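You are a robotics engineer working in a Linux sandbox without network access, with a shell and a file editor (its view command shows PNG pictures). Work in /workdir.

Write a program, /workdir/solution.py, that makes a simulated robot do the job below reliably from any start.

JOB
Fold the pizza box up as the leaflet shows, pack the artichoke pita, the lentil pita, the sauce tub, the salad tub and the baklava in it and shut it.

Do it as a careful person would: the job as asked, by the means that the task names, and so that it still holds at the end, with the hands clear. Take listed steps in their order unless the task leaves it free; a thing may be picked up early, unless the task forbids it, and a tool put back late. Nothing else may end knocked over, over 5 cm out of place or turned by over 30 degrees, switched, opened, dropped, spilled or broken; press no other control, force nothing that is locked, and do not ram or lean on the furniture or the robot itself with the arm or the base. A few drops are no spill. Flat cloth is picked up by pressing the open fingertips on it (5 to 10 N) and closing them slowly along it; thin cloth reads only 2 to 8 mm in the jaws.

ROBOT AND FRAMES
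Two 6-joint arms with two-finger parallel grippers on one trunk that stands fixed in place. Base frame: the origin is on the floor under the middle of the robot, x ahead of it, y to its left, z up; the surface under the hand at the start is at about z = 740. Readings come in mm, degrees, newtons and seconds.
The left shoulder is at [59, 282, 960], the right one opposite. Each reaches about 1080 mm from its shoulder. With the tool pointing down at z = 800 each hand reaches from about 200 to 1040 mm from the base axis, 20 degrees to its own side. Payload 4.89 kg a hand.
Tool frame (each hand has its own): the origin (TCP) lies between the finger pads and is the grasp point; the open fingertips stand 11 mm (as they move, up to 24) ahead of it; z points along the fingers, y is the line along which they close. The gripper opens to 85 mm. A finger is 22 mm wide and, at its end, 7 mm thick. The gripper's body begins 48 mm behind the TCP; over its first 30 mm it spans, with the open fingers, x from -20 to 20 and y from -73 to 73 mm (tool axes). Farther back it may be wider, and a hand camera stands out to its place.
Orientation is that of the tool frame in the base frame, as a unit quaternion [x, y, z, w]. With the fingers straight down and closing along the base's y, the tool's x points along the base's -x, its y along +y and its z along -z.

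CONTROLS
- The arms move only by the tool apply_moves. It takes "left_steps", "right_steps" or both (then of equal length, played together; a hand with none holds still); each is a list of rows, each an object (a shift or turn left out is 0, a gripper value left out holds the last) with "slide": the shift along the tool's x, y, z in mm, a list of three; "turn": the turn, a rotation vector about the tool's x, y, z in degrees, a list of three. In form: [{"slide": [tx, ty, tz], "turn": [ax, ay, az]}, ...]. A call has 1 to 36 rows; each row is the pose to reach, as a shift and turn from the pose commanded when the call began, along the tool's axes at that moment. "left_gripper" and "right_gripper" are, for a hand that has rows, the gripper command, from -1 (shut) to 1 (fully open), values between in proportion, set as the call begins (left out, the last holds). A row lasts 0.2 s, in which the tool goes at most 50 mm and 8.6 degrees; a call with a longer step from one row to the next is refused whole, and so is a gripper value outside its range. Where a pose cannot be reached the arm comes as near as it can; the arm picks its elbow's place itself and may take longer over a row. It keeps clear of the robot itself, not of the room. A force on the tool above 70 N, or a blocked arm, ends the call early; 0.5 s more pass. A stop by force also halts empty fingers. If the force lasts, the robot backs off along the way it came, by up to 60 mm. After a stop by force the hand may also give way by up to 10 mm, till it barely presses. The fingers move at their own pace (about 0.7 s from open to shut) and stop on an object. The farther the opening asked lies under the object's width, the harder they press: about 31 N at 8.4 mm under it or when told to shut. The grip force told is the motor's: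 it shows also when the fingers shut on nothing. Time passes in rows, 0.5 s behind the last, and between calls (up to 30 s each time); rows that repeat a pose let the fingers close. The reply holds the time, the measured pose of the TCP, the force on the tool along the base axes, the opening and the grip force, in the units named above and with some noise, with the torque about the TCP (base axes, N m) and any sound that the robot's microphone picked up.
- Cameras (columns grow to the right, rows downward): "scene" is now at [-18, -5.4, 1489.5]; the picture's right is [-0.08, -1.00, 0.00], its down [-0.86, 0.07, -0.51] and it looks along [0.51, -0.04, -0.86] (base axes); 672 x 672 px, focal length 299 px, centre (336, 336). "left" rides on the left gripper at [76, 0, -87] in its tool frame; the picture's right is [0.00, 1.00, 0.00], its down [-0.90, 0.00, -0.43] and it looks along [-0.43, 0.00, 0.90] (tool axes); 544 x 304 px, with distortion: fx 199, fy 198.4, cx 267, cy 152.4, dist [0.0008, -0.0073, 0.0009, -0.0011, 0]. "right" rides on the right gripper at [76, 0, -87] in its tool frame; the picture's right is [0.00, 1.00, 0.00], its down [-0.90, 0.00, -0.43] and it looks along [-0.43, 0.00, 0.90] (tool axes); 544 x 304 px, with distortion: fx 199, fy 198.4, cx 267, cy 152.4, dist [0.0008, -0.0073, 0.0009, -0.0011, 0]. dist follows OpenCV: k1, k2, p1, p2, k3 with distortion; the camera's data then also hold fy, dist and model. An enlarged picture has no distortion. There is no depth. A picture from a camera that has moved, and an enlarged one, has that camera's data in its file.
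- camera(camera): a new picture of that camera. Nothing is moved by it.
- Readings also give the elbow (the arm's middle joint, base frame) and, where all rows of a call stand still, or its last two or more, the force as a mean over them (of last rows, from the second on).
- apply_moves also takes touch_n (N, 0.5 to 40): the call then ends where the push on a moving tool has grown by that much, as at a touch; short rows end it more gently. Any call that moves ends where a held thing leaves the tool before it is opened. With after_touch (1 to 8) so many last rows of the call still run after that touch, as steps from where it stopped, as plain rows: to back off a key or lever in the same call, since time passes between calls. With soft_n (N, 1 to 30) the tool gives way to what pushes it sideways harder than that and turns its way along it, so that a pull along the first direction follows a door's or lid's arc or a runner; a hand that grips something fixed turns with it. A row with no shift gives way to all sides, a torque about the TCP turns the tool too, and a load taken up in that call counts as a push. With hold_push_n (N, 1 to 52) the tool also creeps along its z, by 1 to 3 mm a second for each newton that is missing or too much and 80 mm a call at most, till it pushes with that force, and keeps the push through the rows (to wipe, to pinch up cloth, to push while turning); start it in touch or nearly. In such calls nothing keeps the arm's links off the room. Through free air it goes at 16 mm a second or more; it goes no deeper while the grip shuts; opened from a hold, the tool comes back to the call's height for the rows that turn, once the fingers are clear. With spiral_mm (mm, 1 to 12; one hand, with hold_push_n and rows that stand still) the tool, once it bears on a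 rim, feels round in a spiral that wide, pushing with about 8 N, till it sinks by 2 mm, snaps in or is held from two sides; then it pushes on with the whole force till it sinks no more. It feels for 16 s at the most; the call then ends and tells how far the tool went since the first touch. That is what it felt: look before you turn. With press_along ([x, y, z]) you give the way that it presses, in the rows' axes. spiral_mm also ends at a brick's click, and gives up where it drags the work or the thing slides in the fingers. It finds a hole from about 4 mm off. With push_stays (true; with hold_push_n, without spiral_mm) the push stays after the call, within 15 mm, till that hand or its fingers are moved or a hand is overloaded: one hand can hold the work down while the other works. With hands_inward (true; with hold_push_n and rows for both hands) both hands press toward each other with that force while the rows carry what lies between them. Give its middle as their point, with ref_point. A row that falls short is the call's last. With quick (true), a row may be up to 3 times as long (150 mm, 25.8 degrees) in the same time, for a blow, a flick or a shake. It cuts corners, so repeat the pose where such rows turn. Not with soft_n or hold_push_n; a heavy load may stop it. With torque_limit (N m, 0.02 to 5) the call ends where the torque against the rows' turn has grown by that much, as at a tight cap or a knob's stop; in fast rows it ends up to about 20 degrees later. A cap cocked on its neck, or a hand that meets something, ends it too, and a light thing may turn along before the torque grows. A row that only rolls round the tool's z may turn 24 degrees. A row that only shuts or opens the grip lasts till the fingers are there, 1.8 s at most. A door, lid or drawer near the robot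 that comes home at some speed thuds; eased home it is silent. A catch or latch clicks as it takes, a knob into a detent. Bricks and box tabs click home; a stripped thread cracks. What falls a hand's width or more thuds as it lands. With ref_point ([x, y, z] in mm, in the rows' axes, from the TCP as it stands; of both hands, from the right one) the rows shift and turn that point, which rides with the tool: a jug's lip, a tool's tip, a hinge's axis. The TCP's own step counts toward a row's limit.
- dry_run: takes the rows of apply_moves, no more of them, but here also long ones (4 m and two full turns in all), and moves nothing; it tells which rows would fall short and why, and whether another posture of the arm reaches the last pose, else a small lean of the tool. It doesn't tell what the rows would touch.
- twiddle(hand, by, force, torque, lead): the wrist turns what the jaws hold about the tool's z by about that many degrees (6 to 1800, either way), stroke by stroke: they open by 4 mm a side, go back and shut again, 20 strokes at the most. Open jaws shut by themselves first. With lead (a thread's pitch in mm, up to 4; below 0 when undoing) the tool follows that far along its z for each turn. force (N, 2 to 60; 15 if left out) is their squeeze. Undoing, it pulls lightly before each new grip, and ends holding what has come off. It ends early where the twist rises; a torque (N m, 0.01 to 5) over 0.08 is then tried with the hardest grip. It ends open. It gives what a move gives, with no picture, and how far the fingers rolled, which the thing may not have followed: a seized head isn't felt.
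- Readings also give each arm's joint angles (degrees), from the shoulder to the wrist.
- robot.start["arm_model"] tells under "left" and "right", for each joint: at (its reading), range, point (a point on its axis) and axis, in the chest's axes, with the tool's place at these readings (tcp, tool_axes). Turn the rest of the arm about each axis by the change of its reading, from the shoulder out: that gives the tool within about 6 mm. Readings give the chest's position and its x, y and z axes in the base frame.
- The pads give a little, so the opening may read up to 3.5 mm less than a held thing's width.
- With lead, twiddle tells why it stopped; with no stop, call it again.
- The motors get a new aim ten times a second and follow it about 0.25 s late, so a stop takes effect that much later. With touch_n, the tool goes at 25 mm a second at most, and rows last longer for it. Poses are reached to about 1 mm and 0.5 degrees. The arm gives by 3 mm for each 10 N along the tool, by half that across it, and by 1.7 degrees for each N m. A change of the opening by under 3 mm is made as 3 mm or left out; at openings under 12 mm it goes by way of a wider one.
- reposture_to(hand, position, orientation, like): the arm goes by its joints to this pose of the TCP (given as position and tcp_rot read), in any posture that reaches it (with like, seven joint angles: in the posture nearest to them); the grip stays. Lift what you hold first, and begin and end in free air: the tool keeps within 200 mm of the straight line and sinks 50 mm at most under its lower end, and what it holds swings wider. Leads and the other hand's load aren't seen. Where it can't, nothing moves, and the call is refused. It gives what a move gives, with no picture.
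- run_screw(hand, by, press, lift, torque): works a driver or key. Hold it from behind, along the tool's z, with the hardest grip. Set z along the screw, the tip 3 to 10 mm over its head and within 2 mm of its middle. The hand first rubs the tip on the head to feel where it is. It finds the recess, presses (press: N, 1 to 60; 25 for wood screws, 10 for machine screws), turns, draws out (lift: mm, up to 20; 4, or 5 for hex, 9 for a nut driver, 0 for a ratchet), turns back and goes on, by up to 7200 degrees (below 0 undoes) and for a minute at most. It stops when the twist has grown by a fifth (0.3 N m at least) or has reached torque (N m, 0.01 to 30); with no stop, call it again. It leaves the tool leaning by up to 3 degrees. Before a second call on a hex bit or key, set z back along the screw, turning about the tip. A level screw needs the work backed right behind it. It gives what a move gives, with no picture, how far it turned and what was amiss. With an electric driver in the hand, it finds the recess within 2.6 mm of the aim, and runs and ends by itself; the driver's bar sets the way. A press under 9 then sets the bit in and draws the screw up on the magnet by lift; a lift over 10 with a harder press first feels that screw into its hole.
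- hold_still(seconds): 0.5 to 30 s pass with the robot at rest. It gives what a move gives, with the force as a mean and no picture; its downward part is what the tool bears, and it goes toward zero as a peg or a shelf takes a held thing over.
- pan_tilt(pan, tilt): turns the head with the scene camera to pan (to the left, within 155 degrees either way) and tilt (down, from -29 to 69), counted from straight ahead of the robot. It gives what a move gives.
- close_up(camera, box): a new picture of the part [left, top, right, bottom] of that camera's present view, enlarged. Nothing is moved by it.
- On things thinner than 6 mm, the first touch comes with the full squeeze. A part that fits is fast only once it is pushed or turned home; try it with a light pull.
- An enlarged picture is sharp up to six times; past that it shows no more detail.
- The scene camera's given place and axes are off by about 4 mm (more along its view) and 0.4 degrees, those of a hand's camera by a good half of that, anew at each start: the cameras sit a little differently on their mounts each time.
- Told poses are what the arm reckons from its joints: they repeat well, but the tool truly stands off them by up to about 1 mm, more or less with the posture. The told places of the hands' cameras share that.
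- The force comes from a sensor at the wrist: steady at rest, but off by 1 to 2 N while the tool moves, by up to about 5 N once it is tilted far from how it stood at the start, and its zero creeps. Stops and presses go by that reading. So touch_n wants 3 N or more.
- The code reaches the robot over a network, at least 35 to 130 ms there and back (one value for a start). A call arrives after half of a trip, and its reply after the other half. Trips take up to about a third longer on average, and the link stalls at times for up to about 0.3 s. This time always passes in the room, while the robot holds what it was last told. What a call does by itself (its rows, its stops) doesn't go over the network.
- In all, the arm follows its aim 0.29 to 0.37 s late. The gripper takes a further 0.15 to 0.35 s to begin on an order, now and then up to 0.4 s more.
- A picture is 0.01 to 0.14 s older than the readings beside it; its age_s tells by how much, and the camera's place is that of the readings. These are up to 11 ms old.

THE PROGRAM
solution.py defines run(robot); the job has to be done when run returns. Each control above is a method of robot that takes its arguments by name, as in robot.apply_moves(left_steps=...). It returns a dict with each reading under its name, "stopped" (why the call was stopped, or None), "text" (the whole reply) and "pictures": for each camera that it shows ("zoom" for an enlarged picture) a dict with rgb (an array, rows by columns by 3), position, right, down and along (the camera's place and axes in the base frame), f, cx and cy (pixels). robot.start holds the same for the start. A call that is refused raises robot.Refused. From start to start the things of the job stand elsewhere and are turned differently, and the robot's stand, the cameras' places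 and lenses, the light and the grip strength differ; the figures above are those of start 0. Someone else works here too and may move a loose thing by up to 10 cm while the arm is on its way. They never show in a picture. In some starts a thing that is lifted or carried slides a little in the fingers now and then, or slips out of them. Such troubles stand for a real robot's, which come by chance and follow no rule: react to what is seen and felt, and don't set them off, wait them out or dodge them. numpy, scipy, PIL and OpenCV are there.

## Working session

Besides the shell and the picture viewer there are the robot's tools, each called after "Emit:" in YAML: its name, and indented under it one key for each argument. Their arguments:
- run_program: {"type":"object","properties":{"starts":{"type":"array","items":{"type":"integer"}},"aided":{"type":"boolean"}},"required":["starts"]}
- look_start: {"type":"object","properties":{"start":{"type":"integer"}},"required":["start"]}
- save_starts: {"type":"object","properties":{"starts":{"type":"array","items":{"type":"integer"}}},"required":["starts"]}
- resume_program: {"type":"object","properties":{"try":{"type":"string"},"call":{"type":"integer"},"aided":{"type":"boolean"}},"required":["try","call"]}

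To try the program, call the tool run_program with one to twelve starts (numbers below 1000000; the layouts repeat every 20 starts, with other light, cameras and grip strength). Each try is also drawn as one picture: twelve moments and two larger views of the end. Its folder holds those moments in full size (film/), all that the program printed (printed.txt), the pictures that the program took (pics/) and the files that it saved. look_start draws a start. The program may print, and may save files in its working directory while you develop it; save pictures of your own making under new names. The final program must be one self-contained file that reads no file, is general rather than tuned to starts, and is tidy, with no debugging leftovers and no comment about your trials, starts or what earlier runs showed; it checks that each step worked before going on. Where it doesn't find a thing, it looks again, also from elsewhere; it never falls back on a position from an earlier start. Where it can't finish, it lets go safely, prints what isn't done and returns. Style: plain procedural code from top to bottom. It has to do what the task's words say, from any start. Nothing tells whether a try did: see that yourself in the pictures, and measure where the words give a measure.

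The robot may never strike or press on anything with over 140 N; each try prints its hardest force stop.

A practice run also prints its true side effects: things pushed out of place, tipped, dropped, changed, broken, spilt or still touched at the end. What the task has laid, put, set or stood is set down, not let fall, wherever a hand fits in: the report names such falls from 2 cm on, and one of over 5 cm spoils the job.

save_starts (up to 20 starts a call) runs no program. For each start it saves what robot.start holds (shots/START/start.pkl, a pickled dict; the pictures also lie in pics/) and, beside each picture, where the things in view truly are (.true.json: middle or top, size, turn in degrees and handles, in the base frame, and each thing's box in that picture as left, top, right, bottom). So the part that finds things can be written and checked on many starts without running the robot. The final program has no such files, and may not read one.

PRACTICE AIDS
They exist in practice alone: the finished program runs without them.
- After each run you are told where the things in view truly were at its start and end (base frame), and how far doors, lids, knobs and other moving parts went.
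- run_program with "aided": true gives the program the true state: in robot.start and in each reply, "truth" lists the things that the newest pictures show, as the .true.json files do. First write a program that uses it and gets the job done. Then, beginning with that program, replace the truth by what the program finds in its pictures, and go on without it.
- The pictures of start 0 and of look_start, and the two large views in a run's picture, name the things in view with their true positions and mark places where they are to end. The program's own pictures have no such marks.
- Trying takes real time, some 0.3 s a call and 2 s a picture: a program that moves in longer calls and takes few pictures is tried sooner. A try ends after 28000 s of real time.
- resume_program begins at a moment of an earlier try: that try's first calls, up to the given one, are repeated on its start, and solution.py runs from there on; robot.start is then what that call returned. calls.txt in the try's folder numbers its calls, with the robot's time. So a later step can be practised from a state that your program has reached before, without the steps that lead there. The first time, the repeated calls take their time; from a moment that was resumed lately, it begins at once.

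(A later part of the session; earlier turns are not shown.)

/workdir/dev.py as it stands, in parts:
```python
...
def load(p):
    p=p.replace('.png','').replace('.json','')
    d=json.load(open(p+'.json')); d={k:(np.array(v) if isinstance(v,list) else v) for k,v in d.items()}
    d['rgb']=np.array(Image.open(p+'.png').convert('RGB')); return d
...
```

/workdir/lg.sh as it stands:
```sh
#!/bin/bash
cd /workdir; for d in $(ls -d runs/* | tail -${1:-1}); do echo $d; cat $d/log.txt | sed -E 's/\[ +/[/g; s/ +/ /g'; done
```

```bash
cd /workdir; for r in 031_start13 032_start13 033_start13; do echo $r; cat runs/$r/log.txt | sed -E 's/\[ +/[/g; s/ +/ /g' | cut -c1-230 | head -30; done; for s in 23 27 46 72; do echo S$s; cat runs/037_start$s/log.txt | sed -E 's/\[ +/[/g; s/ +/ /g' | cut -c1-200 | grep -E "iron|pried t1|== front|look" | head -12; done
```

```text
031_start13
== front from call 29
edge t74 r[0.3 -224.7 24.7] F[0.7 -29.1 9.2] w0/13 lbe=-35 lfe=91 ls=82 rbe=-34 rfe=90 rs=82 box 476,103,742 y-6 t0
edge t75 r[0.4 -224.9 24.6] F[-0.5 -17.9 7.4] w0/13 lbe=-35 lfe=91 ls=82 rbe=-34 rfe=90 rs=82 box 476,103,742 y-6 t0
pried t78 r[-0.1 -196.5 68. ] F[0.8 -4.4 2.5] w0/13 iw=49 lbe=-35 lfe=91 ls=82 rbe=-34 rfe=90 rs=82 wt=16 box 476,103,742 y-6 t0
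back t80 r[0.7 -239.3 27.6] F[-0.2 0.7 -1.8] w0/18 iw=20 lbe=-35 lfe=91 ls=82 rbe=-34 rfe=90 rs=82 wt=2 box 476,103,742 y-6 t0
under t81 r[0.2 -197.5 27.1] F[0.1 -6.2 -1.9] w0/13 l[0.4 -118.1 28.2] F[-8.7 3.7 49.4] w0/13 iw=42 lbe=-35 lfe=91 ls=82 rbe=-34 rfe=90 rs=82 wt=13 box 476,103,742 y-6 t0
iron t82 r[0.4 -190.4 29.9] F[-0.3 -11.7 -2.1] w0/14 l[0.4 -118.1 28.2] F[-8.9 4.6 49.4] w0/13 iw=51 lbe=-35 lfe=91 ls=82 rbe=-34 rfe=90 rs=82 wt=27 box 476,103,742 y-6 t0
iron t83 r[0.4 -182.5 33.3] F[1. -8.2 -3.4] w0/13 l[0.4 -118. 28.2] F[-8.9 4.3 49.3] w0/13 iw=48 lbe=-35 lfe=91 ls=82 rbe=-34 rfe=90 rs=82 wt=55 box 476,103,742 y-6 t0
iron t84 r[0.5 -174.2 37.4] F[-0.6 -5.8 -0.9] w0/13 l[0.5 -118. 28.2] F[-8. 3.8 48.7] w0/13 iw=46 lbe=-35 lfe=91 ls=82 rbe=-34 rfe=90 rs=82 wt=74 box 476,103,742 y-6 t0
iron t85 r[0.7 -165.6 38.9] F[-1.2 -9.8 1.7] w0/13 l[0.5 -118. 28.2] F[-8.2 4.1 49.4] w0/13 iw=40 lbe=-35 lfe=91 ls=82 rbe=-34 rfe=90 rs=82 wt=93 box 476,103,742 y-6 t0
rest t88 r[2.2 -211.4 102.9] F[-0.1 0.5 -0.6] w0/18 iw=24 lbe=-35 lfe=91 ls=82 rbe=-34 rfe=90 rs=82 wt=46 box 476,103,742 y-6 t0
 #46 stopped in row 15 (right hand): the force on the tool passed its limit at 70 N (the readings are from after the stop); the commanded pose is now the measured one
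== raise from call 46
edge t99 r[-0.1 -109.4 17. ] F[-0.2 -3. 9.2] w86/1 iw=18 lbe=-35 lfe=91 ls=82 rbe=-34 rfe=90 rs=82 wt=17 box 477,104,741 y-6 t0
edge t100 r[-0.4 -104.6 17. ] F[0.6 -4.7 9.2] w86/1 iw=18 lbe=-35 lfe=91 ls=82 rbe=-34 rfe=90 rs=82 wt=17 box 477,104,741 y-6 t0
edge t101 r[-0.2 -100.3 17.3] F[0.9 -4.9 8.1] w86/1 iw=18 lbe=-35 lfe=91 ls=82 rbe=-34 rfe=90 rs=82 wt=17 box 477,104,741 y-6 t0
pried t105 r[-1.3 -82.7 42.8] F[-0. 1. -0.8] w85/0 iw=18 lbe=-35 lfe=91 ls=82 rbe=-34 rfe=90 rs=82 wt=17 box 477,104,741 y-6 t0
upright t106 r[-0.9 -67.3 52.1] F[-0.4 0.1 -0.4] w85/0 iw=18 lbe=-35 lfe=91 ls=82 rbe=-34 rfe=90 rs=82 wt=17 box 477,104,741 y-6 t0
leaned t109 r[-0.9 -177.2 72. ] F[0.5 1.2 -1.4] w85/0 iw=18 lbe=-35 lfe=91 ls=82 rbe=-34 rfe=90 rs=82 wt=15 box 477,104,741 y-6 t0
again t112 r[-1. -112.2 73.1] F[0.2 -5.6 4.4] w36/1 iw=24 lbe=-35 lfe=90 ls=82 rbe=-34 rfe=90 rs=82 wt=21 box 486,183,741 y-7 t0
level t114 r[0.1 -97.6 69.9] F[0.3 0.4 -1.1] w36/0 iw=24 lbe=-35 lfe=90 ls=82 rbe=-34 rfe=90 rs=82 wt=22 box 486,183,741 y-7 t0
down t116 r[-0.7 -88.8 30.1] F[0.7 0.3 3. ] w36/0 iw=11 lbe=-35 lfe=90 ls=82 rbe=-34 rfe=90 rs=82 box 486,183,741 y-7 t0
== tuck from call 57
squeezed t117 r[-1.8 -94.3 28.9] F[-0.3 -7.8 0.9] w0/17 l[3.3 -40.8 29.2] F[-0.1 5.6 3.7] w0/13 iw=18 lbe=-35 lfe=90 ls=82 rbe=-34 rfe=90 rs=82 wt=16 box 486,183,741 y-7 t0
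pull t118 r[-1.3 -99.7 29.1] F[0.4 0.8 0.2] w0/17 l[3.2 -41.7 29.1] F[-1.5 0.2 3.6] w0/13 iw=18 lbe=-35 lfe=90 ls=82 rbe=-34 rfe=90 rs=82 wt=16 box 486,183,741 y-7 t0
pull t119 r[-1.3 -101.8 29.2] F[0.4 1.4 0.2] w0/17 l[3.2 -41.7 29.1] F[-1.3 0. 3.9] w0/13 iw=18 lbe=-35 lfe=90 ls=82 rbe=-34 rfe=90 rs=82 wt=16 box 486,183,741 y-7 t0
pull t120 r[-1.1 -103.6 30.4] F[0.1 0.7 0.5] w0/17 l[3.2 -41.7 29.1] F[-1.5 0.4 3.4] w0/13 iw=18 lbe=-35 lfe=90 ls=82 rbe=-34 rfe=90 rs=82 wt=16 box 486,183,741 y-7 t0
pull t122 r[-1.2 -105.7 31.1] F[0.3 0.6 0. ] w0/17 l[3.2 -41.7 29.1] F[-1.3 -0.1 3.7] w0/13 iw=18 lbe=-35 lfe=90 ls=82 rbe=-34 rfe=90 rs=82 wt=16 box 486,183,741 y-7 t0
back t123 r[-1.3 -103.7 29.3] F[0.8 0.2 0.3] w0/17 l[3.2 -41.7 29.1] F[-1.2 0.2 3.5] w0/13 iw=18 lbe=-35 lfe=90 ls=82 rbe=-34 rfe=90 rs=82 wt=16 box 486,183,741 y-7 t0
open t125 r[-4.1 -111. 71.5] F[9.2 -2.7 -60.5] w34/0 iw=18 lbe=-35 lfe=90 ls=82 rbe=-34 rfe=90 rs=82 wt=16 box 486,183,741 y-7 t0
032_start13
== front from call 29
edge t74 r[0.3 -224.7 24.6] F[1.2 -29.2 9.1] w0/13 lbe=-35 lfe=91 ls=82 rbe=-34 rfe=90 rs=82 box 476,103,742 y-6 t0
edge t75 r[0.3 -224.9 24.5] F[-0.6 -17.9 7.4] w0/13 lbe=-35 lfe=91 ls=82 rbe=-34 rfe=90 rs=82 box 476,103,742 y-6 t0
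pried t78 r[-0.2 -196.3 68. ] F[1.8 -4.5 2.8] w0/13 iw=50 lbe=-35 lfe=91 ls=82 rbe=-34 rfe=90 rs=82 wt=16 box 476,103,742 y-6 t0
iron t82 r[0.5 -165.8 39.2] F[-0.7 -15.2 4.3] w0/13 l[0.6 -117.8 28.2] F[-7. 6.8 48.4] w0/14 iw=43 lbe=-35 lfe=91 ls=82 rbe=-34 rfe=90 rs=82 wt=91 box 476,103,742 y-6 t0
rest t83 r[0.7 -194.9 33.5] F[-0.2 1.2 -1.5] w0/18 iw=26 lbe=-35 lfe=91 ls=82 rbe=-34 rfe=90 rs=82 wt=44 box 476,103,742 y-6 t0
== raise from call 40
edge t90 r[0.6 -168.2 25.2] F[2.4 -26.5 10.1] w0/13 iw=27 lbe=-35 lfe=91 ls=82 rbe=-34 rfe=90 rs=82 wt=90 box 477,105,741 y-7 t0
edge t91 r[0.6 -168.4 25. ] F[2.4 -16.9 6.4] w0/14 iw=27 lbe=-35 lfe=91 ls=82 rbe=-34 rfe=90 rs=82 wt=87 box 477,105,741 y-7 t0
pried t93 r[0.1 -153. 59.7] F[0.5 -9.3 5.1] w0/14 fw=44 iw=27 lbe=-36 lfe=91 ls=82 rbe=-34 rfe=90 rs=82 wt=52 box 477,105,741 y-7 t0
upright t95 r[1.2 -121.1 58.7] F[1.7 -3.4 1.1] w0/13 fw=86 iw=26 lbe=-36 lfe=91 ls=82 rbe=-34 rfe=90 rs=82 wt=48 box 477,105,741 y-7 t0
leaned t98 r[1.9 -178.8 71.7] F[0.2 1.1 -2.1] w0/18 fw=41 iw=26 lbe=-36 lfe=91 ls=82 rbe=-34 rfe=90 rs=82 wt=48 box 477,105,741 y-7 t0
again t101 r[1.4 -109.6 72.2] F[-0.2 -3. -1.8] w36/2 fw=88 iw=27 lbe=-36 lfe=91 ls=82 rbe=-34 rfe=92 rs=82 wt=48 box 477,105,741 y-7 t0
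level t103 r[1.7 -95.4 72.9] F[0.7 -2. 4.3] w36/1 fw=91 iw=42 lbe=-36 lfe=97 ls=83 rbe=-34 rfe=97 rs=83 wt=50 box 478,105,741 y-7 t0
down t105 r[1.7 -83.2 34.2] F[0.1 7.9 8.7] w58/9 fw=88 iw=94 lbe=-36 lfe=89 ls=84 rbe=-34 rfe=89 rs=84 wt=43 box 478,105,741 y-7 t0
== tuck from call 49
squeezed t107 r[1.6 -87.7 34.6] F[5.2 11.7 7.5] w52/10 l[2.3 18.2 28.5] F[-7.4 1.9 47.4] w0/13 fw=89 iw=101 lbe=-36 lfe=89 ls=86 rbe=-34 rfe=89 rs=86 wt=47 box 478,105,741 y-7 t0
 #51 stopped in row 2 (right hand): the held thing left the tool; the commanded pose is now the measured one
pull t110 r[1.2 -102.3 32.3] F[1.7 -13.5 14. ] w19/15 l[2.9 16.3 28.4] F[-4.1 -1.2 45.3] w0/13 fw=90 iw=102 lbe=-35 lfe=90 ls=89 rbe=-34 rfe=90 rs=89 wt=78 box 478,102,741 y-7 t0
pull t111 r[1.1 -105.6 32.4] F[-0.7 -13.3 14.6] w9/23 l[2.9 16.4 28.4] F[-4.1 -1.5 45.2] w0/13 fw=90 iw=101 lbe=-35 lfe=90 ls=89 rbe=-34 rfe=90 rs=89 wt=79 box 478,103,741 y-7 t0
pull t112 r[1.1 -105.8 32.4] F[-0.4 -7.2 10.9] w9/22 l[2.9 16.4 28.4] F[-4.2 -1.6 45.5] w0/13 fw=90 iw=101 lbe=-35 lfe=90 ls=89 rbe=-34 rfe=90 rs=89 wt=79 box 478,103,741 y-7 t0
pull t113 r[1.1 -106. 32.4] F[2.7 -0.7 7. ] w9/23 l[3. 16.5 28.4] F[-4.4 -1.9 45.9] w0/13 fw=90 iw=101 lbe=-35 lfe=90 ls=89 rbe=-34 rfe=90 rs=89 wt=79 box 478,103,741 y-7 t0
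back t114 r[1.1 -105.8 32.3] F[-0.5 -7.3 12.7] w9/23 l[3. 16.5 28.4] F[-4.2 -1.5 45.5] w0/13 fw=90 iw=101 lbe=-35 lfe=90 ls=89 rbe=-34 rfe=90 rs=89 wt=79 box 478,103,741 y-7 t0
open t118 r[1.4 -103.6 97.4] F[0.5 1.1 -0.5] w40/0 fw=90 iw=100 lbe=-35 ls=89 rbe=-34 rs=89 wt=79 box 478,103,741 y-7 t0
== end at call 61
033_start13
== front from call 29
edge t74 r[0.3 -224.6 24.6] F[0.9 -29.6 9.2] w0/13 lbe=-35 lfe=91 ls=82 rbe=-34 rfe=90 rs=82 box 476,103,742 y-6 t0
edge t75 r[0.3 -224.9 24.5] F[-0.3 -18.7 7.8] w0/12 lbe=-35 lfe=91 ls=82 rbe=-34 rfe=90 rs=82 box 476,103,742 y-6 t0
pried t77 r[-0.2 -196.9 68.1] F[1.5 -4.3 2.6] w0/14 iw=49 lbe=-35 lfe=91 ls=82 rbe=-34 rfe=90 rs=82 wt=16 box 476,103,742 y-6 t0
iron t81 r[0. -169.6 39.1] F[0.2 -5.3 -0.6] w0/13 l[0.6 -117.6 28.4] F[-9.3 7.8 49.6] w0/14 iw=44 lbe=-35 lfe=91 ls=82 rbe=-34 rfe=90 rs=82 wt=83 box 476,103,742 y-6 t0
rest t83 r[0.8 -195.2 32.8] F[-0. 1.1 -0.9] w0/18 iw=23 lbe=-35 lfe=91 ls=82 rbe=-34 rfe=90 rs=82 wt=40 box 476,103,742 y-6 t0
iron t90 r[1.4 -154.1 35.5] F[1.4 -3.6 4.1] w0/13 l[0.1 19.4 28.3] F[-10.9 -1.5 48.8] w0/13 iw=36 lbe=-35 lfe=91 ls=82 rbe=-34 rfe=90 rs=82 wt=124 box 476,103,741 y-6 t0
rest t91 r[0.7 -191.8 33.3] F[0.4 0.7 -0.7] w0/18 iw=23 lbe=-35 lfe=91 ls=82 rbe=-34 rfe=90 rs=82 wt=63 box 476,103,741 y-6 t0
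== raise from call 42
edge t93 r[0.4 -168.3 24.5] F[1.5 -25.4 9.1] w0/14 iw=23 lbe=-36 lfe=91 ls=82 rbe=-34 rfe=90 rs=82 wt=94 box 477,105,741 y-7 t0
edge t94 r[0.4 -168.4 24.4] F[-0.2 -17.1 7.5] w0/13 iw=23 lbe=-36 lfe=91 ls=82 rbe=-34 rfe=90 rs=82 wt=94 box 477,105,741 y-7 t0
pried t96 r[0.6 -153.3 59.3] F[0. -10.9 6.1] w0/13 fw=44 iw=23 lbe=-36 lfe=91 ls=82 rbe=-34 rfe=90 rs=82 wt=70 box 478,105,741 y-7 t0
upright t98 r[1.4 -121.3 57.9] F[0.6 -4.3 0.8] w0/13 fw=86 iw=23 lbe=-36 lfe=95 ls=82 rbe=-34 rfe=96 rs=82 wt=59 box 478,105,741 y-7 t0
leaned t102 r[1.5 -179.8 71.1] F[-0.1 0.1 -2.1] w0/18 fw=41 iw=23 lbe=-36 lfe=91 ls=82 rbe=-34 rfe=90 rs=82 wt=59 box 478,105,741 y-7 t0
again t105 r[1.7 -110. 71.8] F[-0.6 -4. 0.1] w36/1 fw=88 iw=23 lbe=-36 lfe=96 ls=82 rbe=-34 rfe=98 rs=82 wt=58 box 478,105,741 y-7 t0
level t106 r[2.2 -95.9 73.2] F[0.1 -1.4 5.2] w37/1 fw=92 iw=36 lbe=-36 lfe=101 ls=83 rbe=-34 rfe=103 rs=83 wt=54 box 478,105,741 y-7 t0
down t108 r[1.6 -88.4 31.4] F[1.5 -4.6 4.9] w35/4 fw=90 iw=54 lbe=-35 lfe=92 ls=90 rbe=-34 rfe=92 rs=90 wt=96 box 478,105,741 y-7 t0
== tuck from call 51
squeezed t109 r[1.2 -95.2 31. ] F[1.7 -9.6 4.3] w26/20 l[1.8 17.4 28.6] F[-7.6 5.1 47. ] w0/13 fw=89 iw=64 lbe=-35 lfe=90 ls=90 rbe=-34 rfe=90 rs=90 wt=96 box 478,105,741 y-7 t0
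pull t111 r[1. -97.1 31.1] F[3.1 6.2 5.6] w24/18 l[1.8 17.4 28.6] F[-7.1 4.2 47.1] w0/13 fw=89 iw=74 lbe=-35 lfe=90 ls=90 rbe=-34 rfe=90 rs=90 wt=89 box 478,105,741 y-7 t0
pull t113 r[1. -98.7 31.5] F[3.7 8.9 4.1] w21/17 l[1.8 17.3 28.6] F[-7.5 4. 47.1] w0/13 fw=89 iw=84 lbe=-35 lfe=90 ls=90 rbe=-34 rfe=90 rs=90 wt=82 box 478,105,741 y-7 t0
pull t114 r[1.3 -100.2 31.5] F[4.4 9.5 1.1] w18/15 l[1.8 17.2 28.6] F[-7.6 3.7 47.6] w0/13 fw=89 iw=93 lbe=-35 lfe=90 ls=90 rbe=-34 rfe=90 rs=90 wt=76 box 478,105,741 y-7 t0
pull t116 r[1.2 -104.6 31.6] F[4.7 4. -0.3] w9/21 l[2. 16.6 28.3] F[-7.1 1.4 47.4] w0/13 fw=90 iw=109 lbe=-35 lfe=90 ls=89 rbe=-34 rfe=90 rs=89 wt=72 box 478,104,741 y-7 t0
back t117 r[1.1 -104.4 31.6] F[2. -4.5 6.9] w9/20 l[2. 16.6 28.3] F[-7. 2.1 47.3] w0/13 fw=90 iw=108 lbe=-35 lfe=90 ls=89 rbe=-34 rfe=90 rs=89 wt=72 box 478,104,741 y-7 t0
['stopped', 'text', 'time_s', 'left_position', 'left_tcp_rot', 'left_ft_force', 'left_still pressing with', 'left_wrist_torque', 'left_grip_width', 'left_gripper_force', 'left_joint angles', 'left_elbow', 'right_position', 'right_
left_position: [482.0, 121.2, 768.3]
left_tcp_rot: [0.73, 0.656, -0.14, 0.129]
left_ft_force: [-6.7, 2.9, 47.3]
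left_still pressing with: 48
left_wrist_torque: [0.16, 0.07, 0.05]
S23
== look from call 0
look box 535,320,741 y-17 t0
look box 527,338,741 y-11 t0
look rbe=-36 box 526,338,741 y-11 t0
look lbe=-35 lfe=-35 ls=83 rbe=-36 box 524,340,741 y-11 t0
look lfe=46 rbe=-28 rfe=4 rs=84 box 506,393,742 y-5 t0
== front from call 48
pried t115 r[0.5 -195.6 70.7] F[-0.2 -9.6 11.6] w0/30 iw=56 lbe=-28 lfe=46 ls=78 rfe=4 rs=84 wt=10 box 507,395,742 y-5 t0
iron t120 r[2.6 -177.7 34.5] F[2.2 -32.1 -2.1] w0/29 l[2.1 -111.9 28.2] F[-3.7 18.9 45.5] w0/30 iw=61 lbe=-28 lfe=46 ls=79 rfe=6 rs=81 wt=33 box 509,401,742 y-4 t0
iron t128 r[4.4 -155.8 38.6] F[1.1 -28. 11.5] w0/30 l[4.3 32.1 28.3] F[-4.9 7.6 47.8] w0/30 iw=64 lbe=-28 lfe=46 ls=80 rfe=4 rs=80 wt=31 box 512,416,741 y-4 t0
pried t135 r[4. -147.3 49.8] F[1.4 -22.6 -5.7] w0/30 iw=77 lbe=-28 lfe=46 ls=80 rfe=4 rs=80 wt=22 box 513,417,741 y-4 t0
look iw=61 lbe=-28 lfe=46 ls=80 rbe=-28 wt=13 box 511,414,741 y-5 t0
S27
== look from call 0
look box 399,198,741 y-7 t0
look box 381,265,742 y-3 t0
look rbe=-38 box 380,266,741 y-3 t0
look lbe=-36 lfe=-36 ls=83 rbe=-38 box 379,266,741 y-3 t0
look lbe=-27 lfe=94 rbe=-32 rfe=4 box 355,303,741 y0 t0
== front from call 47
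pried t118 r[-0.8 -197.5 70.7] F[0.2 -8.4 9.3] w0/16 iw=53 lbe=-27 lfe=94 ls=94 rfe=4 rs=86 wt=12 box 355,304,742 y0 t0
iron t122 r[0.4 -179.5 35.2] F[1.8 -35.1 -3. ] w0/17 l[1.7 -114.5 28.7] F[-2.6 18.2 47.7] w0/17 iw=56 lbe=-27 lfe=94 ls=94 rfe=6 rs=81 wt=36 box 356,309,741 y0 t0
iron t133 r[3.2 -158.9 37.5] F[1.8 -32.3 10.6] w0/16 l[2.6 30.3 28.8] F[-3.6 11.9 45.2] w0/16 iw=61 lbe=-27 lfe=55 ls=84 rfe=4 rs=81 wt=34 box 357,323,741 y0 t0
pried t139 r[1.4 -151.6 49.4] F[1.1 -25.6 -8.4] w0/15 iw=74 lbe=-27 lfe=55 ls=84 rfe=4 rs=81 wt=23 box 358,324,741 y0 t0
look iw=60 lbe=-27 lfe=55 ls=83 rbe=-31 wt=13 box 357,322,741 y0 t0
S46
== look from call 0
look box 433,172,741 y24 t0
look box 432,187,742 y11 t0
look rbe=-37 box 432,187,741 y11 t0
look lbe=-37 lfe=-37 ls=85 rbe=-37 box 431,187,741 y11 t0
look lbe=-37 lfe=90 ls=82 rbe=-23 box 419,205,742 y18 t0
== front from call 46
pried t116 r[0.5 -196.5 71. ] F[-1.7 -9.7 12.4] w0/18 iw=58 lfe=90 ls=82 rs=74 wt=9 box 420,205,742 y18 t0
iron t120 r[0.7 -171. 38.4] F[-0.2 -7.7 1.9] w0/18 l[0.4 -119.1 28.2] F[-6.8 4.5 49.9] w0/18 iw=69 lfe=90 ls=82 rs=74 wt=64 box 420,205,742 y18 t1
iron t130 r[1.5 -156.6 36.1] F[-0.9 -4.5 3.9] w0/18 l[1.2 20.9 28.4] F[-2.9 -0.2 48.4] w0/18 iw=57 lfe=90 ls=82 rbe=-25 rs=80 wt=105 box 420,206,741 y18 t0
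pried t135 r[0.9 -150.1 56.9] F[0.4 -2.7 -0.1] w0/18 fw=2 iw=44 lfe=90 ls=82 rbe=-26 rs=80 wt=84 box 420,207,741 y18 t0
look iw=34 lbe=-37 lfe=90 ls=82 rbe=-26 wt=52 box 420,207,742 y18 t0
S72
== look from call 0
look box 391,146,741 y-4 t0
look box 376,152,741 y-2 t0
look rbe=-37 box 376,152,741 y-2 t0
look lbe=-38 lfe=-38 ls=85 rbe=-37 box 374,153,741 y-2 t0
look lfe=92 ls=86 rbe=-36 box 347,168,741 y8 t0
== front from call 47
pried t116 r[-0.4 -198.1 71.1] F[-0. -8.7 8.2] w0/13 iw=51 lbe=-38 lfe=92 ls=86 rs=84 wt=14 box 348,168,742 y8 t0
iron t120 r[-0.1 -171.1 39.4] F[-0.1 -7.2 0.7] w0/13 l[0.1 -119.1 28.3] F[-7.2 2.7 50.6] w0/14 iw=66 lbe=-38 lfe=92 ls=86 rs=84 wt=64 box 348,168,742 y8 t0
iron t128 r[0. -155.6 37.1] F[-0.3 -4.5 3.6] w0/13 l[0.1 20.4 28.3] F[-7.2 -1.1 50.1] w0/13 iw=55 lbe=-38 lfe=92 ls=86 rs=84 wt=106 box 348,168,741 y8 t0
pried t133 r[-0.4 -149.3 57.8] F[0.2 -3.1 0.5] w0/13 fw=2 iw=44 lbe=-38 lfe=91 ls=86 rs=84 wt=85 box 349,171,741 y8 t0
look iw=33 lbe=-38 lfe=91 ls=86 rbe=-36 wt=53 box 349,170,741 y8 t0
```

```bash
cd /workdir; sed -n '/^def hold_pose/,/^def fold_side/p;/^def crease_wall_top/,/^def raise_front/p;/^def true_frame/,/^class/p;/^def staged/,$p' runs/033_start13/solution.py | head -230
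```

```text
def hold_pose(hand, x, y):
    return box_pose((x, y, 7), -90 * SIDE[hand], (12 if x > 0 else 0, 22 * SIDE[hand]), (11, 0, finger_length(0)))


def push(hand, poses, direction, newtons, **options):
    along = (S['aim'][hand][1].T @ direction).tolist()
    return play({hand: poses}, hold_push_n=newtons, press_along=along, **options)


def press_down(hand, newtons, brace=(0, 0, 0)):
    pose = S['aim'][hand]
    push(hand, [pose] * 3 + [shifted(pose, S['box'][1] @ brace)] * 2, -UP, newtons, push_stays=True)
    S['holder'] = hand, measured(hand)[0]


def follow_holder():
    """The box slides with the hand that holds it down."""
    hand, before = S['holder']
    now = measured(hand)[0]
    S['box'] = S['box'][0] + (now - before) * [1, 1, 0], S['box'][1]
    S['holder'] = hand, now


def let_up(hand):
    play({hand: [shifted(S['aim'][hand], UP * 45)]})
    S['aim'][hand] = measured(hand)


def drag(by):
    hand = 'right'
    travel({hand: hold_pose(hand, -45, 0)}, {hand: 0})
    push(hand, [S['aim'][hand]] * 2, -UP, 12)
    start = S['aim'][hand]
    push(hand, [shifted(start, np.array(by) * t) for t in (0.25, 0.5, 0.75, 1)], -UP, 12)
    show('dragged', hand)
    S['box'] = S['box'][0] + by, S['box'][1]
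    let_up(hand)


def arc(centre, radius, angles):
    return [(centre[0] + radius * np.cos(a), centre[1] + radius * np.sin(a)) for a in np.radians(angles)]


def pry(hand, tip, hinge, radius, outward, newtons=20, upto=58):
    edge = hinge + radius
    reach = edge - newtons / 1.7
    play({hand: [tip(edge + 8, -1), tip(edge + 2, -1.5), tip(edge - 5, -1.5), tip(reach, -1.5), tip(reach, -1.5)]})
    for _ in range(3):
        show('edge', hand)
        missing = newtons - force(hand) @ outward
        if -7 < missing < 3:
            break
        reach -= missing / 3
        play({hand: [tip(reach, -1.5)] * 2})
    overlap = edge - reach
    play({hand: [tip(hinge + radius * np.cos(a) - overlap * np.cos(a / 2), radius * np.sin(a) - overlap * np.sin(a / 2) * (a > 0.3))
           for a in np.radians([a for a in (3, 7, 12, 17, 24, 32, 41, 50, 58) if a <= upto])]})
    show('pried', hand)
    follow_holder()


def fold_side(s):
def crease_wall_top():
    hand, holder = 'right', 'left'
    let_up(holder)
    travel({hand: shut(226, 6), holder: box_pose((0, -121, 7), -90, (0, 28), (11, 0, finger_length(0)))}, {hand: 0}, 80)
    press_down(holder, 48)
    pry(hand, shut, 163, 54.5, S['box'][1] @ [0, -1, 0], 18)
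    play({hand: [shut(*p) for p in arc((163, 0), 62.5, [50, 30]) + [(224, 14, 15), (218, 14, 36), (195, 14, 36), (175, 14, 36),
                 (170, 14.5, 36), (166, 16, 36), (163, 18, 36), (160, 20, 36), (153, 22, 32), (149, 22, 28), (149, 22, 28)]]})
    show('iron', hand, holder)
    play({hand: [shut(165, 22, 26), shut(178, 14, 20)]})
    show('rest', hand)
    follow_holder()
    let_up(holder)
    travel({holder: hold_pose(holder, 0, 20)}, None, 80)
    press_down(holder, 48)
    play({hand: [shut(*p) for p in [(174, 14, 30), (166, 15, 30), (158, 17, 28), (150, 17, 22), (143, 15, 14), (140, 12, 8), (140, 12, 8)]]})
    show('iron', hand, holder)
    play({hand: [shut(160, 18, 14), shut(178, 12, 10)]})
    show('rest', hand)


def raise_front():
def true_frame():
    b = truth().get('pizza box')
    if b and not S.get('mock'):
        S['box'] = np.array([b['centre'][0], b['centre'][1], 740.0]), rot(UP, b['yaw'])
    S['frame'] = S['box']


class Counted:
def staged(robot, stages, resume=None):
    import pickle
    mock = type(robot).__name__ == 'Mock'
    S.clear()
    begin(Counted(robot))
    S['table'] = 740.0
    if mock:
        b = truth()['pizza box']
        S['box'] = np.array([b['centre'][0], b['centre'][1], 740.0]), rot(UP, b['yaw'])
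        S['mock'] = True
    elif resume:
        st = pickle.load(open('/workdir/runs/%s/state_%d.pkl' % resume[:2], 'rb'))
        S['robot'].n = resume[1]
        S.update(st)
        stages = stages[[n for n, _ in stages].index(resume[2]):]
    for name, fn in stages:
        if mock:
            robot.tag = name
        true_frame()
        log('==', name, 'from call', S['robot'].n)
        fn()
        if not mock:
            pickle.dump({k: v for k, v in S.items() if k not in ('robot', 'last')}, open('state_%d.pkl' % S['robot'].n, 'wb'))
    log('== end at call', S['robot'].n)


def layout():
    import json
    b = truth()['pizza box']['centre']
    for i in range(20):
        for t in json.load(open('/workdir/shots/%d/pics/000_scene.true.json' % i))['things']:
            if t['name'] == 'pizza box' and np.linalg.norm(np.subtract(t['centre'], b)) < 3:
                return json.load(open('/workdir/edges.json'))[str(i)]


def true_drag():
    c, B = S['box']
    drag([layout()['front'] + 24 + 154.5 * B[0, 0] - c[0], 25, 0])


def run(robot):
    staged(robot, [('drag', true_drag), ('far', lambda: fold_side(1)), ('near', lambda: fold_side(-1)), ('ear1', lambda: fold_ear(1, -1)), ('ear2', lambda: fold_ear(-1, -1)), ('front', crease_wall_top), ('raise', raise_front), ('tuck', tuck)], ('020_start13', 29, 'front'))
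```

```bash
cd /workdir; cat runs/037_start72/log.txt | sed -E 's/\[ +/[/g; s/ +/ /g' | cut -c1-230 | sed -n '/== front/,/== carry/p'; sed -n 48,58p runs/037_start72/calls.txt | cut -c1-300; python3 -c "
import json
t=json.load(open('runs/037_start72/truth_47.json'))
for k,v in t['truth'].items():
    if 'pizza' in k: print(k,v)
print(t['box'])"
```

```text
== front from call 47
edge 9.0 t112 r[-0.4 -226.2 24.8] F[-2.3 -27.8 9.5] w0/13 lbe=-38 lfe=92 ls=86 rs=84 box 348,168,742 y8 t0
edge 5.7 t113 r[-0.3 -226.5 24.8] F[-1. -19.2 7.9] w0/14 lbe=-38 lfe=92 ls=86 rs=84 box 348,168,742 y8 t0
pried t116 r[-0.4 -198.1 71.1] F[-0. -8.7 8.2] w0/13 iw=51 lbe=-38 lfe=92 ls=86 rs=84 wt=14 box 348,168,742 y8 t0
iron t120 r[-0.1 -171.1 39.4] F[-0.1 -7.2 0.7] w0/13 l[0.1 -119.1 28.3] F[-7.2 2.7 50.6] w0/14 iw=66 lbe=-38 lfe=92 ls=86 rs=84 wt=64 box 348,168,742 y8 t0
iron t128 r[0. -155.6 37.1] F[-0.3 -4.5 3.6] w0/13 l[0.1 20.4 28.3] F[-7.2 -1.1 50.1] w0/13 iw=55 lbe=-38 lfe=92 ls=86 rs=84 wt=106 box 348,168,741 y8 t0
== raise from call 59
edge 9.0 t131 r[0.2 -169.2 25.9] F[-1.8 -25.6 10.9] w0/13 iw=33 lbe=-38 lfe=91 ls=86 rs=84 wt=92 box 349,169,741 y8 t0
pried t133 r[-0.4 -149.3 57.8] F[0.2 -3.1 0.5] w0/13 fw=2 iw=44 lbe=-38 lfe=91 ls=86 rs=84 wt=85 box 349,171,741 y8 t0
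upright t135 r[0.3 -120.5 59. ] F[0.4 -1. 1. ] w0/13 fw=2 iw=53 lbe=-38 lfe=91 ls=86 rs=84 wt=96 box 349,171,741 y8 t0
down t142 r[-0. -87.8 29.5] F[-0. -0.3 0.7] w36/0 iw=33 lbe=-38 lfe=91 ls=86 rs=84 wt=53 box 349,170,741 y8 t0
== tuck from call 64
pull t145 r[0.4 -99.6 30.8] F[0. 0.1 0.2] w0/18 l[0.8 22.2 28.3] F[-5.2 4.3 49.9] w0/13 iw=33 lbe=-38 lfe=91 ls=86 rs=84 wt=53 box 349,170,741 y8 t0
open t150 r[1.2 -100.7 94.9] F[0.1 -0.3 -0.2] w30/0 iw=33 lbe=-38 lfe=91 ls=86 rs=84 wt=53 box 349,170,741 y8 t0
look iw=33 lbe=-38 lfe=91 ls=86 rbe=-36 wt=53 box 349,170,741 y8 t0
== carry from call 72
48 108.4 s apply_moves
49 110.3 s apply_moves
50 112.0 s apply_moves
51 113.1 s apply_moves
52 115.6 s apply_moves
53 119.7 s apply_moves
54 120.9 s apply_moves
55 121.8 s apply_moves
56 123.8 s apply_moves
57 125.5 s apply_moves
58 127.8 s apply_moves
pizza box {'name': 'pizza box', 'centre': [347.0, 168.0, 741.0], 'size': [203.0, 213.0, 3.0], 'yaw': 8.0, 'tilt': 0, 'foot_top_z': [740.0, 743.0]}
pizza box inside {'name': 'pizza box inside', 'top': [347.0, 170.0, 743.0], 'size': [176.0, 176.0], 'yaw': 8.0}
pizza box left front ear {'name': 'pizza box left front ear', 'centre': [288.0, 57.0, 770.0], 'handles': [[311.0, 60.0, 761.0]], 'moves': 'turns', 'axis': [-0.07, -0.01, 1.0], 'pivot': [259.0, 52.0, 769.0], 'now': 91.5, 'shut_open': [90.0, 0.0]}
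pizza box right back ear {'name': 'pizza box right back ear', 'centre': [450.0, 311.0, 766.0], 'handles': [[460.0, 331.0, 761.0]], 'moves': 'turns', 'axis': [0.09, 0.01, 1.0], 'pivot': [436.0, 285.0, 769.0], 'now': -36.1, 'shut_open': [90.0, 0.0]}
pizza box front wall {'name': 'pizza box front wall', 'centre': [366.0, 36.0, 742.0], 'moves': 'turns', 'axis': [-0.99, -0.14, 0.0], 'pivot': [362.0, 63.0, 741.0], 'now': 0.1, 'shut_open': [90.0, 0.0]}
pizza box wall top {'name': 'pizza box wall top', 'centre': [370.0, 7.0, 742.0], 'moves': 'turns', 'axis': [-0.99, -0.14, 0.0], 'pivot': [369.0, 10.0, 742.0], 'now': 0.9, 'shut_open': [90.0, 0.0]}
pizza box back wall {'name': 'pizza box back wall', 'centre': [329.0, 300.0, 741.0], 'moves': 'turns', 'axis': [0.99, 0.14, 0.0], 'pivot': [333.0, 274.0, 741.0], 'now': 0.0, 'shut_open': [90.0, 0.0]}
pizza box inner wall {'name': 'pizza box inner wall', 'centre': [374.0, -22.0, 742.0], 'handles': [[376.0, -40.0, 743.0]], 'moves': 'turns', 'axis': [-0.99, -0.14, 0.0], 'pivot': [370.0, 3.0, 742.0], 'now': 0.2, 'shut_open': [90.0, 0.0]}
pizza box left side {'name': 'pizza box left side', 'centre': [245.0, 154.0, 768.0], 'moves': 'turns', 'axis': [-0.14, 0.99, 0.0], 'pivot': [247.0, 154.0, 741.0], 'now': 85.8, 'shut_open': [90.0, 0.0]}
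pizza box lid {'name': 'pizza box lid', 'centre': [311.0, 427.0, 741.0], 'moves': 'turns', 'axis': [0.99, 0.14, 0.0], 'pivot': [325.0, 326.0, 741.0], 'now': -0.0, 'shut_open': [90.0, 0.0]}
pizza box right lid wing {'name': 'pizza box right lid wing', 'centre': [428.0, 447.0, 742.0], 'handles': [[442.0, 461.0, 742.0]], 'moves': 'turns', 'axis': [0.14, -0.99, 0.0], 'pivot': [408.0, 440.0, 741.0], 'now': 0.2, 'shut_open': [90.0, 0.0]}
[[374.0, 153.0, 740.0], -2.0]
```

```bash
cd /workdir; grep -n -A4 "^def shut" runs/033_start13/solution.py; diff <(sed -n '/^def play/,/^def begin/p' runs/033_start13/solution.py) <(sed -n '/^def play/,/^def begin/p' src/base.py); sed -n 29,42p runs/033_start13/calls.txt;  cat runs/034_start13/log.txt | sed -E 's/\[ +/[/g; s/ +/ /g' | cut -c1-230 | head -12; ls runs/033_start13 runs/033_start13/pics
```

```text
256:def shut(y, z, lean=-3):
257-    return box_pose((0, -y, z), 90, (0, -lean), (-11, 0, finger_length(0)))
258-
259-
260-def crease_wall_top():
29 67.3 s apply_moves
30 68.2 s apply_moves
31 70.3 s apply_moves
32 72.0 s apply_moves
33 73.7 s apply_moves
34 74.8 s apply_moves
35 77.2 s apply_moves
36 81.3 s apply_moves
37 83.3 s apply_moves
38 84.2 s apply_moves
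39 86.2 s apply_moves
40 87.9 s apply_moves
41 90.2 s apply_moves
42 91.3 s apply_moves
== tuck from call 51
pull t111 r[1.1 -99.1 31.8] F[4.7 7.5 0.3] w20/23 l[1.9 17.5 28.3] F[-7.4 4.3 47.5] w0/13 fw=89 iw=89 lbe=-35 lfe=90 ls=89 rbe=-34 rfe=90 rs=89 wt=79 box 478,105,741 y-7 t0
pull t112 r[1. -104.3 31.9] F[4.3 4.5 1.9] w9/23 l[1.9 17.1 28.3] F[-7.4 2.9 47.1] w0/13 fw=90 iw=109 lbe=-35 lfe=90 ls=89 rbe=-34 rfe=90 rs=89 wt=72 box 478,104,741 y-7 t0
pinched t114 r[1.2 -103.3 32.1] F[0.6 -1.1 5.4] w9/23 fw=90 iw=108 lbe=-35 lfe=90 ls=89 rbe=-34 rfe=90 rs=89 wt=73 box 478,105,741 y-7 t0
== carry from call 56
carried t116 r[51.8 -193.5 31.5] F[-1. 2.8 5.5] w9/23 fw=90 iw=107 lbe=-35 lfe=90 ls=89 rbe=-34 rfe=90 rs=89 wt=74 box 505,10,742 y0 t0
 #58 heard: click, click
open t119 r[52.2 -195.1 94.8] F[0.3 1.4 -0.8] w30/0 heard: click, click fw=90 iw=98 lbe=-35 lfe=90 ls=89 rbe=-34 rfe=90 rs=89 wt=81 box 505,10,742 y0 t0
== ears from call 58
squeezed t134 l[99.2 77.2 54.9] F[0.8 -4. -0.2] w8/17 fw=90 iw=98 lbe=-35 lfe=90 ls=89 rbe=172 rfe=90 rs=89 wt=81 box 505,10,741 y0 t0
free t137 l[97. 120.4 86.7] F[0.2 -0.4 -1.1] w50/0 fw=90 iw=98 lbe=-35 lfe=90 ls=89 rbe=92 rfe=90 rs=89 wt=81 box 505,10,741 y0 t0
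 #71 right hand out of reach, approached as far as the arm can: row 5 (row 5: the arm would meet the other arm; short by 6.0 mm and 0.0 degrees)
runs/033_start13:
calls.txt
film
film.png
log.txt
pics
printed.txt
solution.py
state_42.pkl
state_51.pkl
state_62.pkl

runs/033_start13/pics:
078_left.json
078_left.png
079_right.json
079_right.png
081_left.json
081_left.png
082_right.json
082_right.png
```

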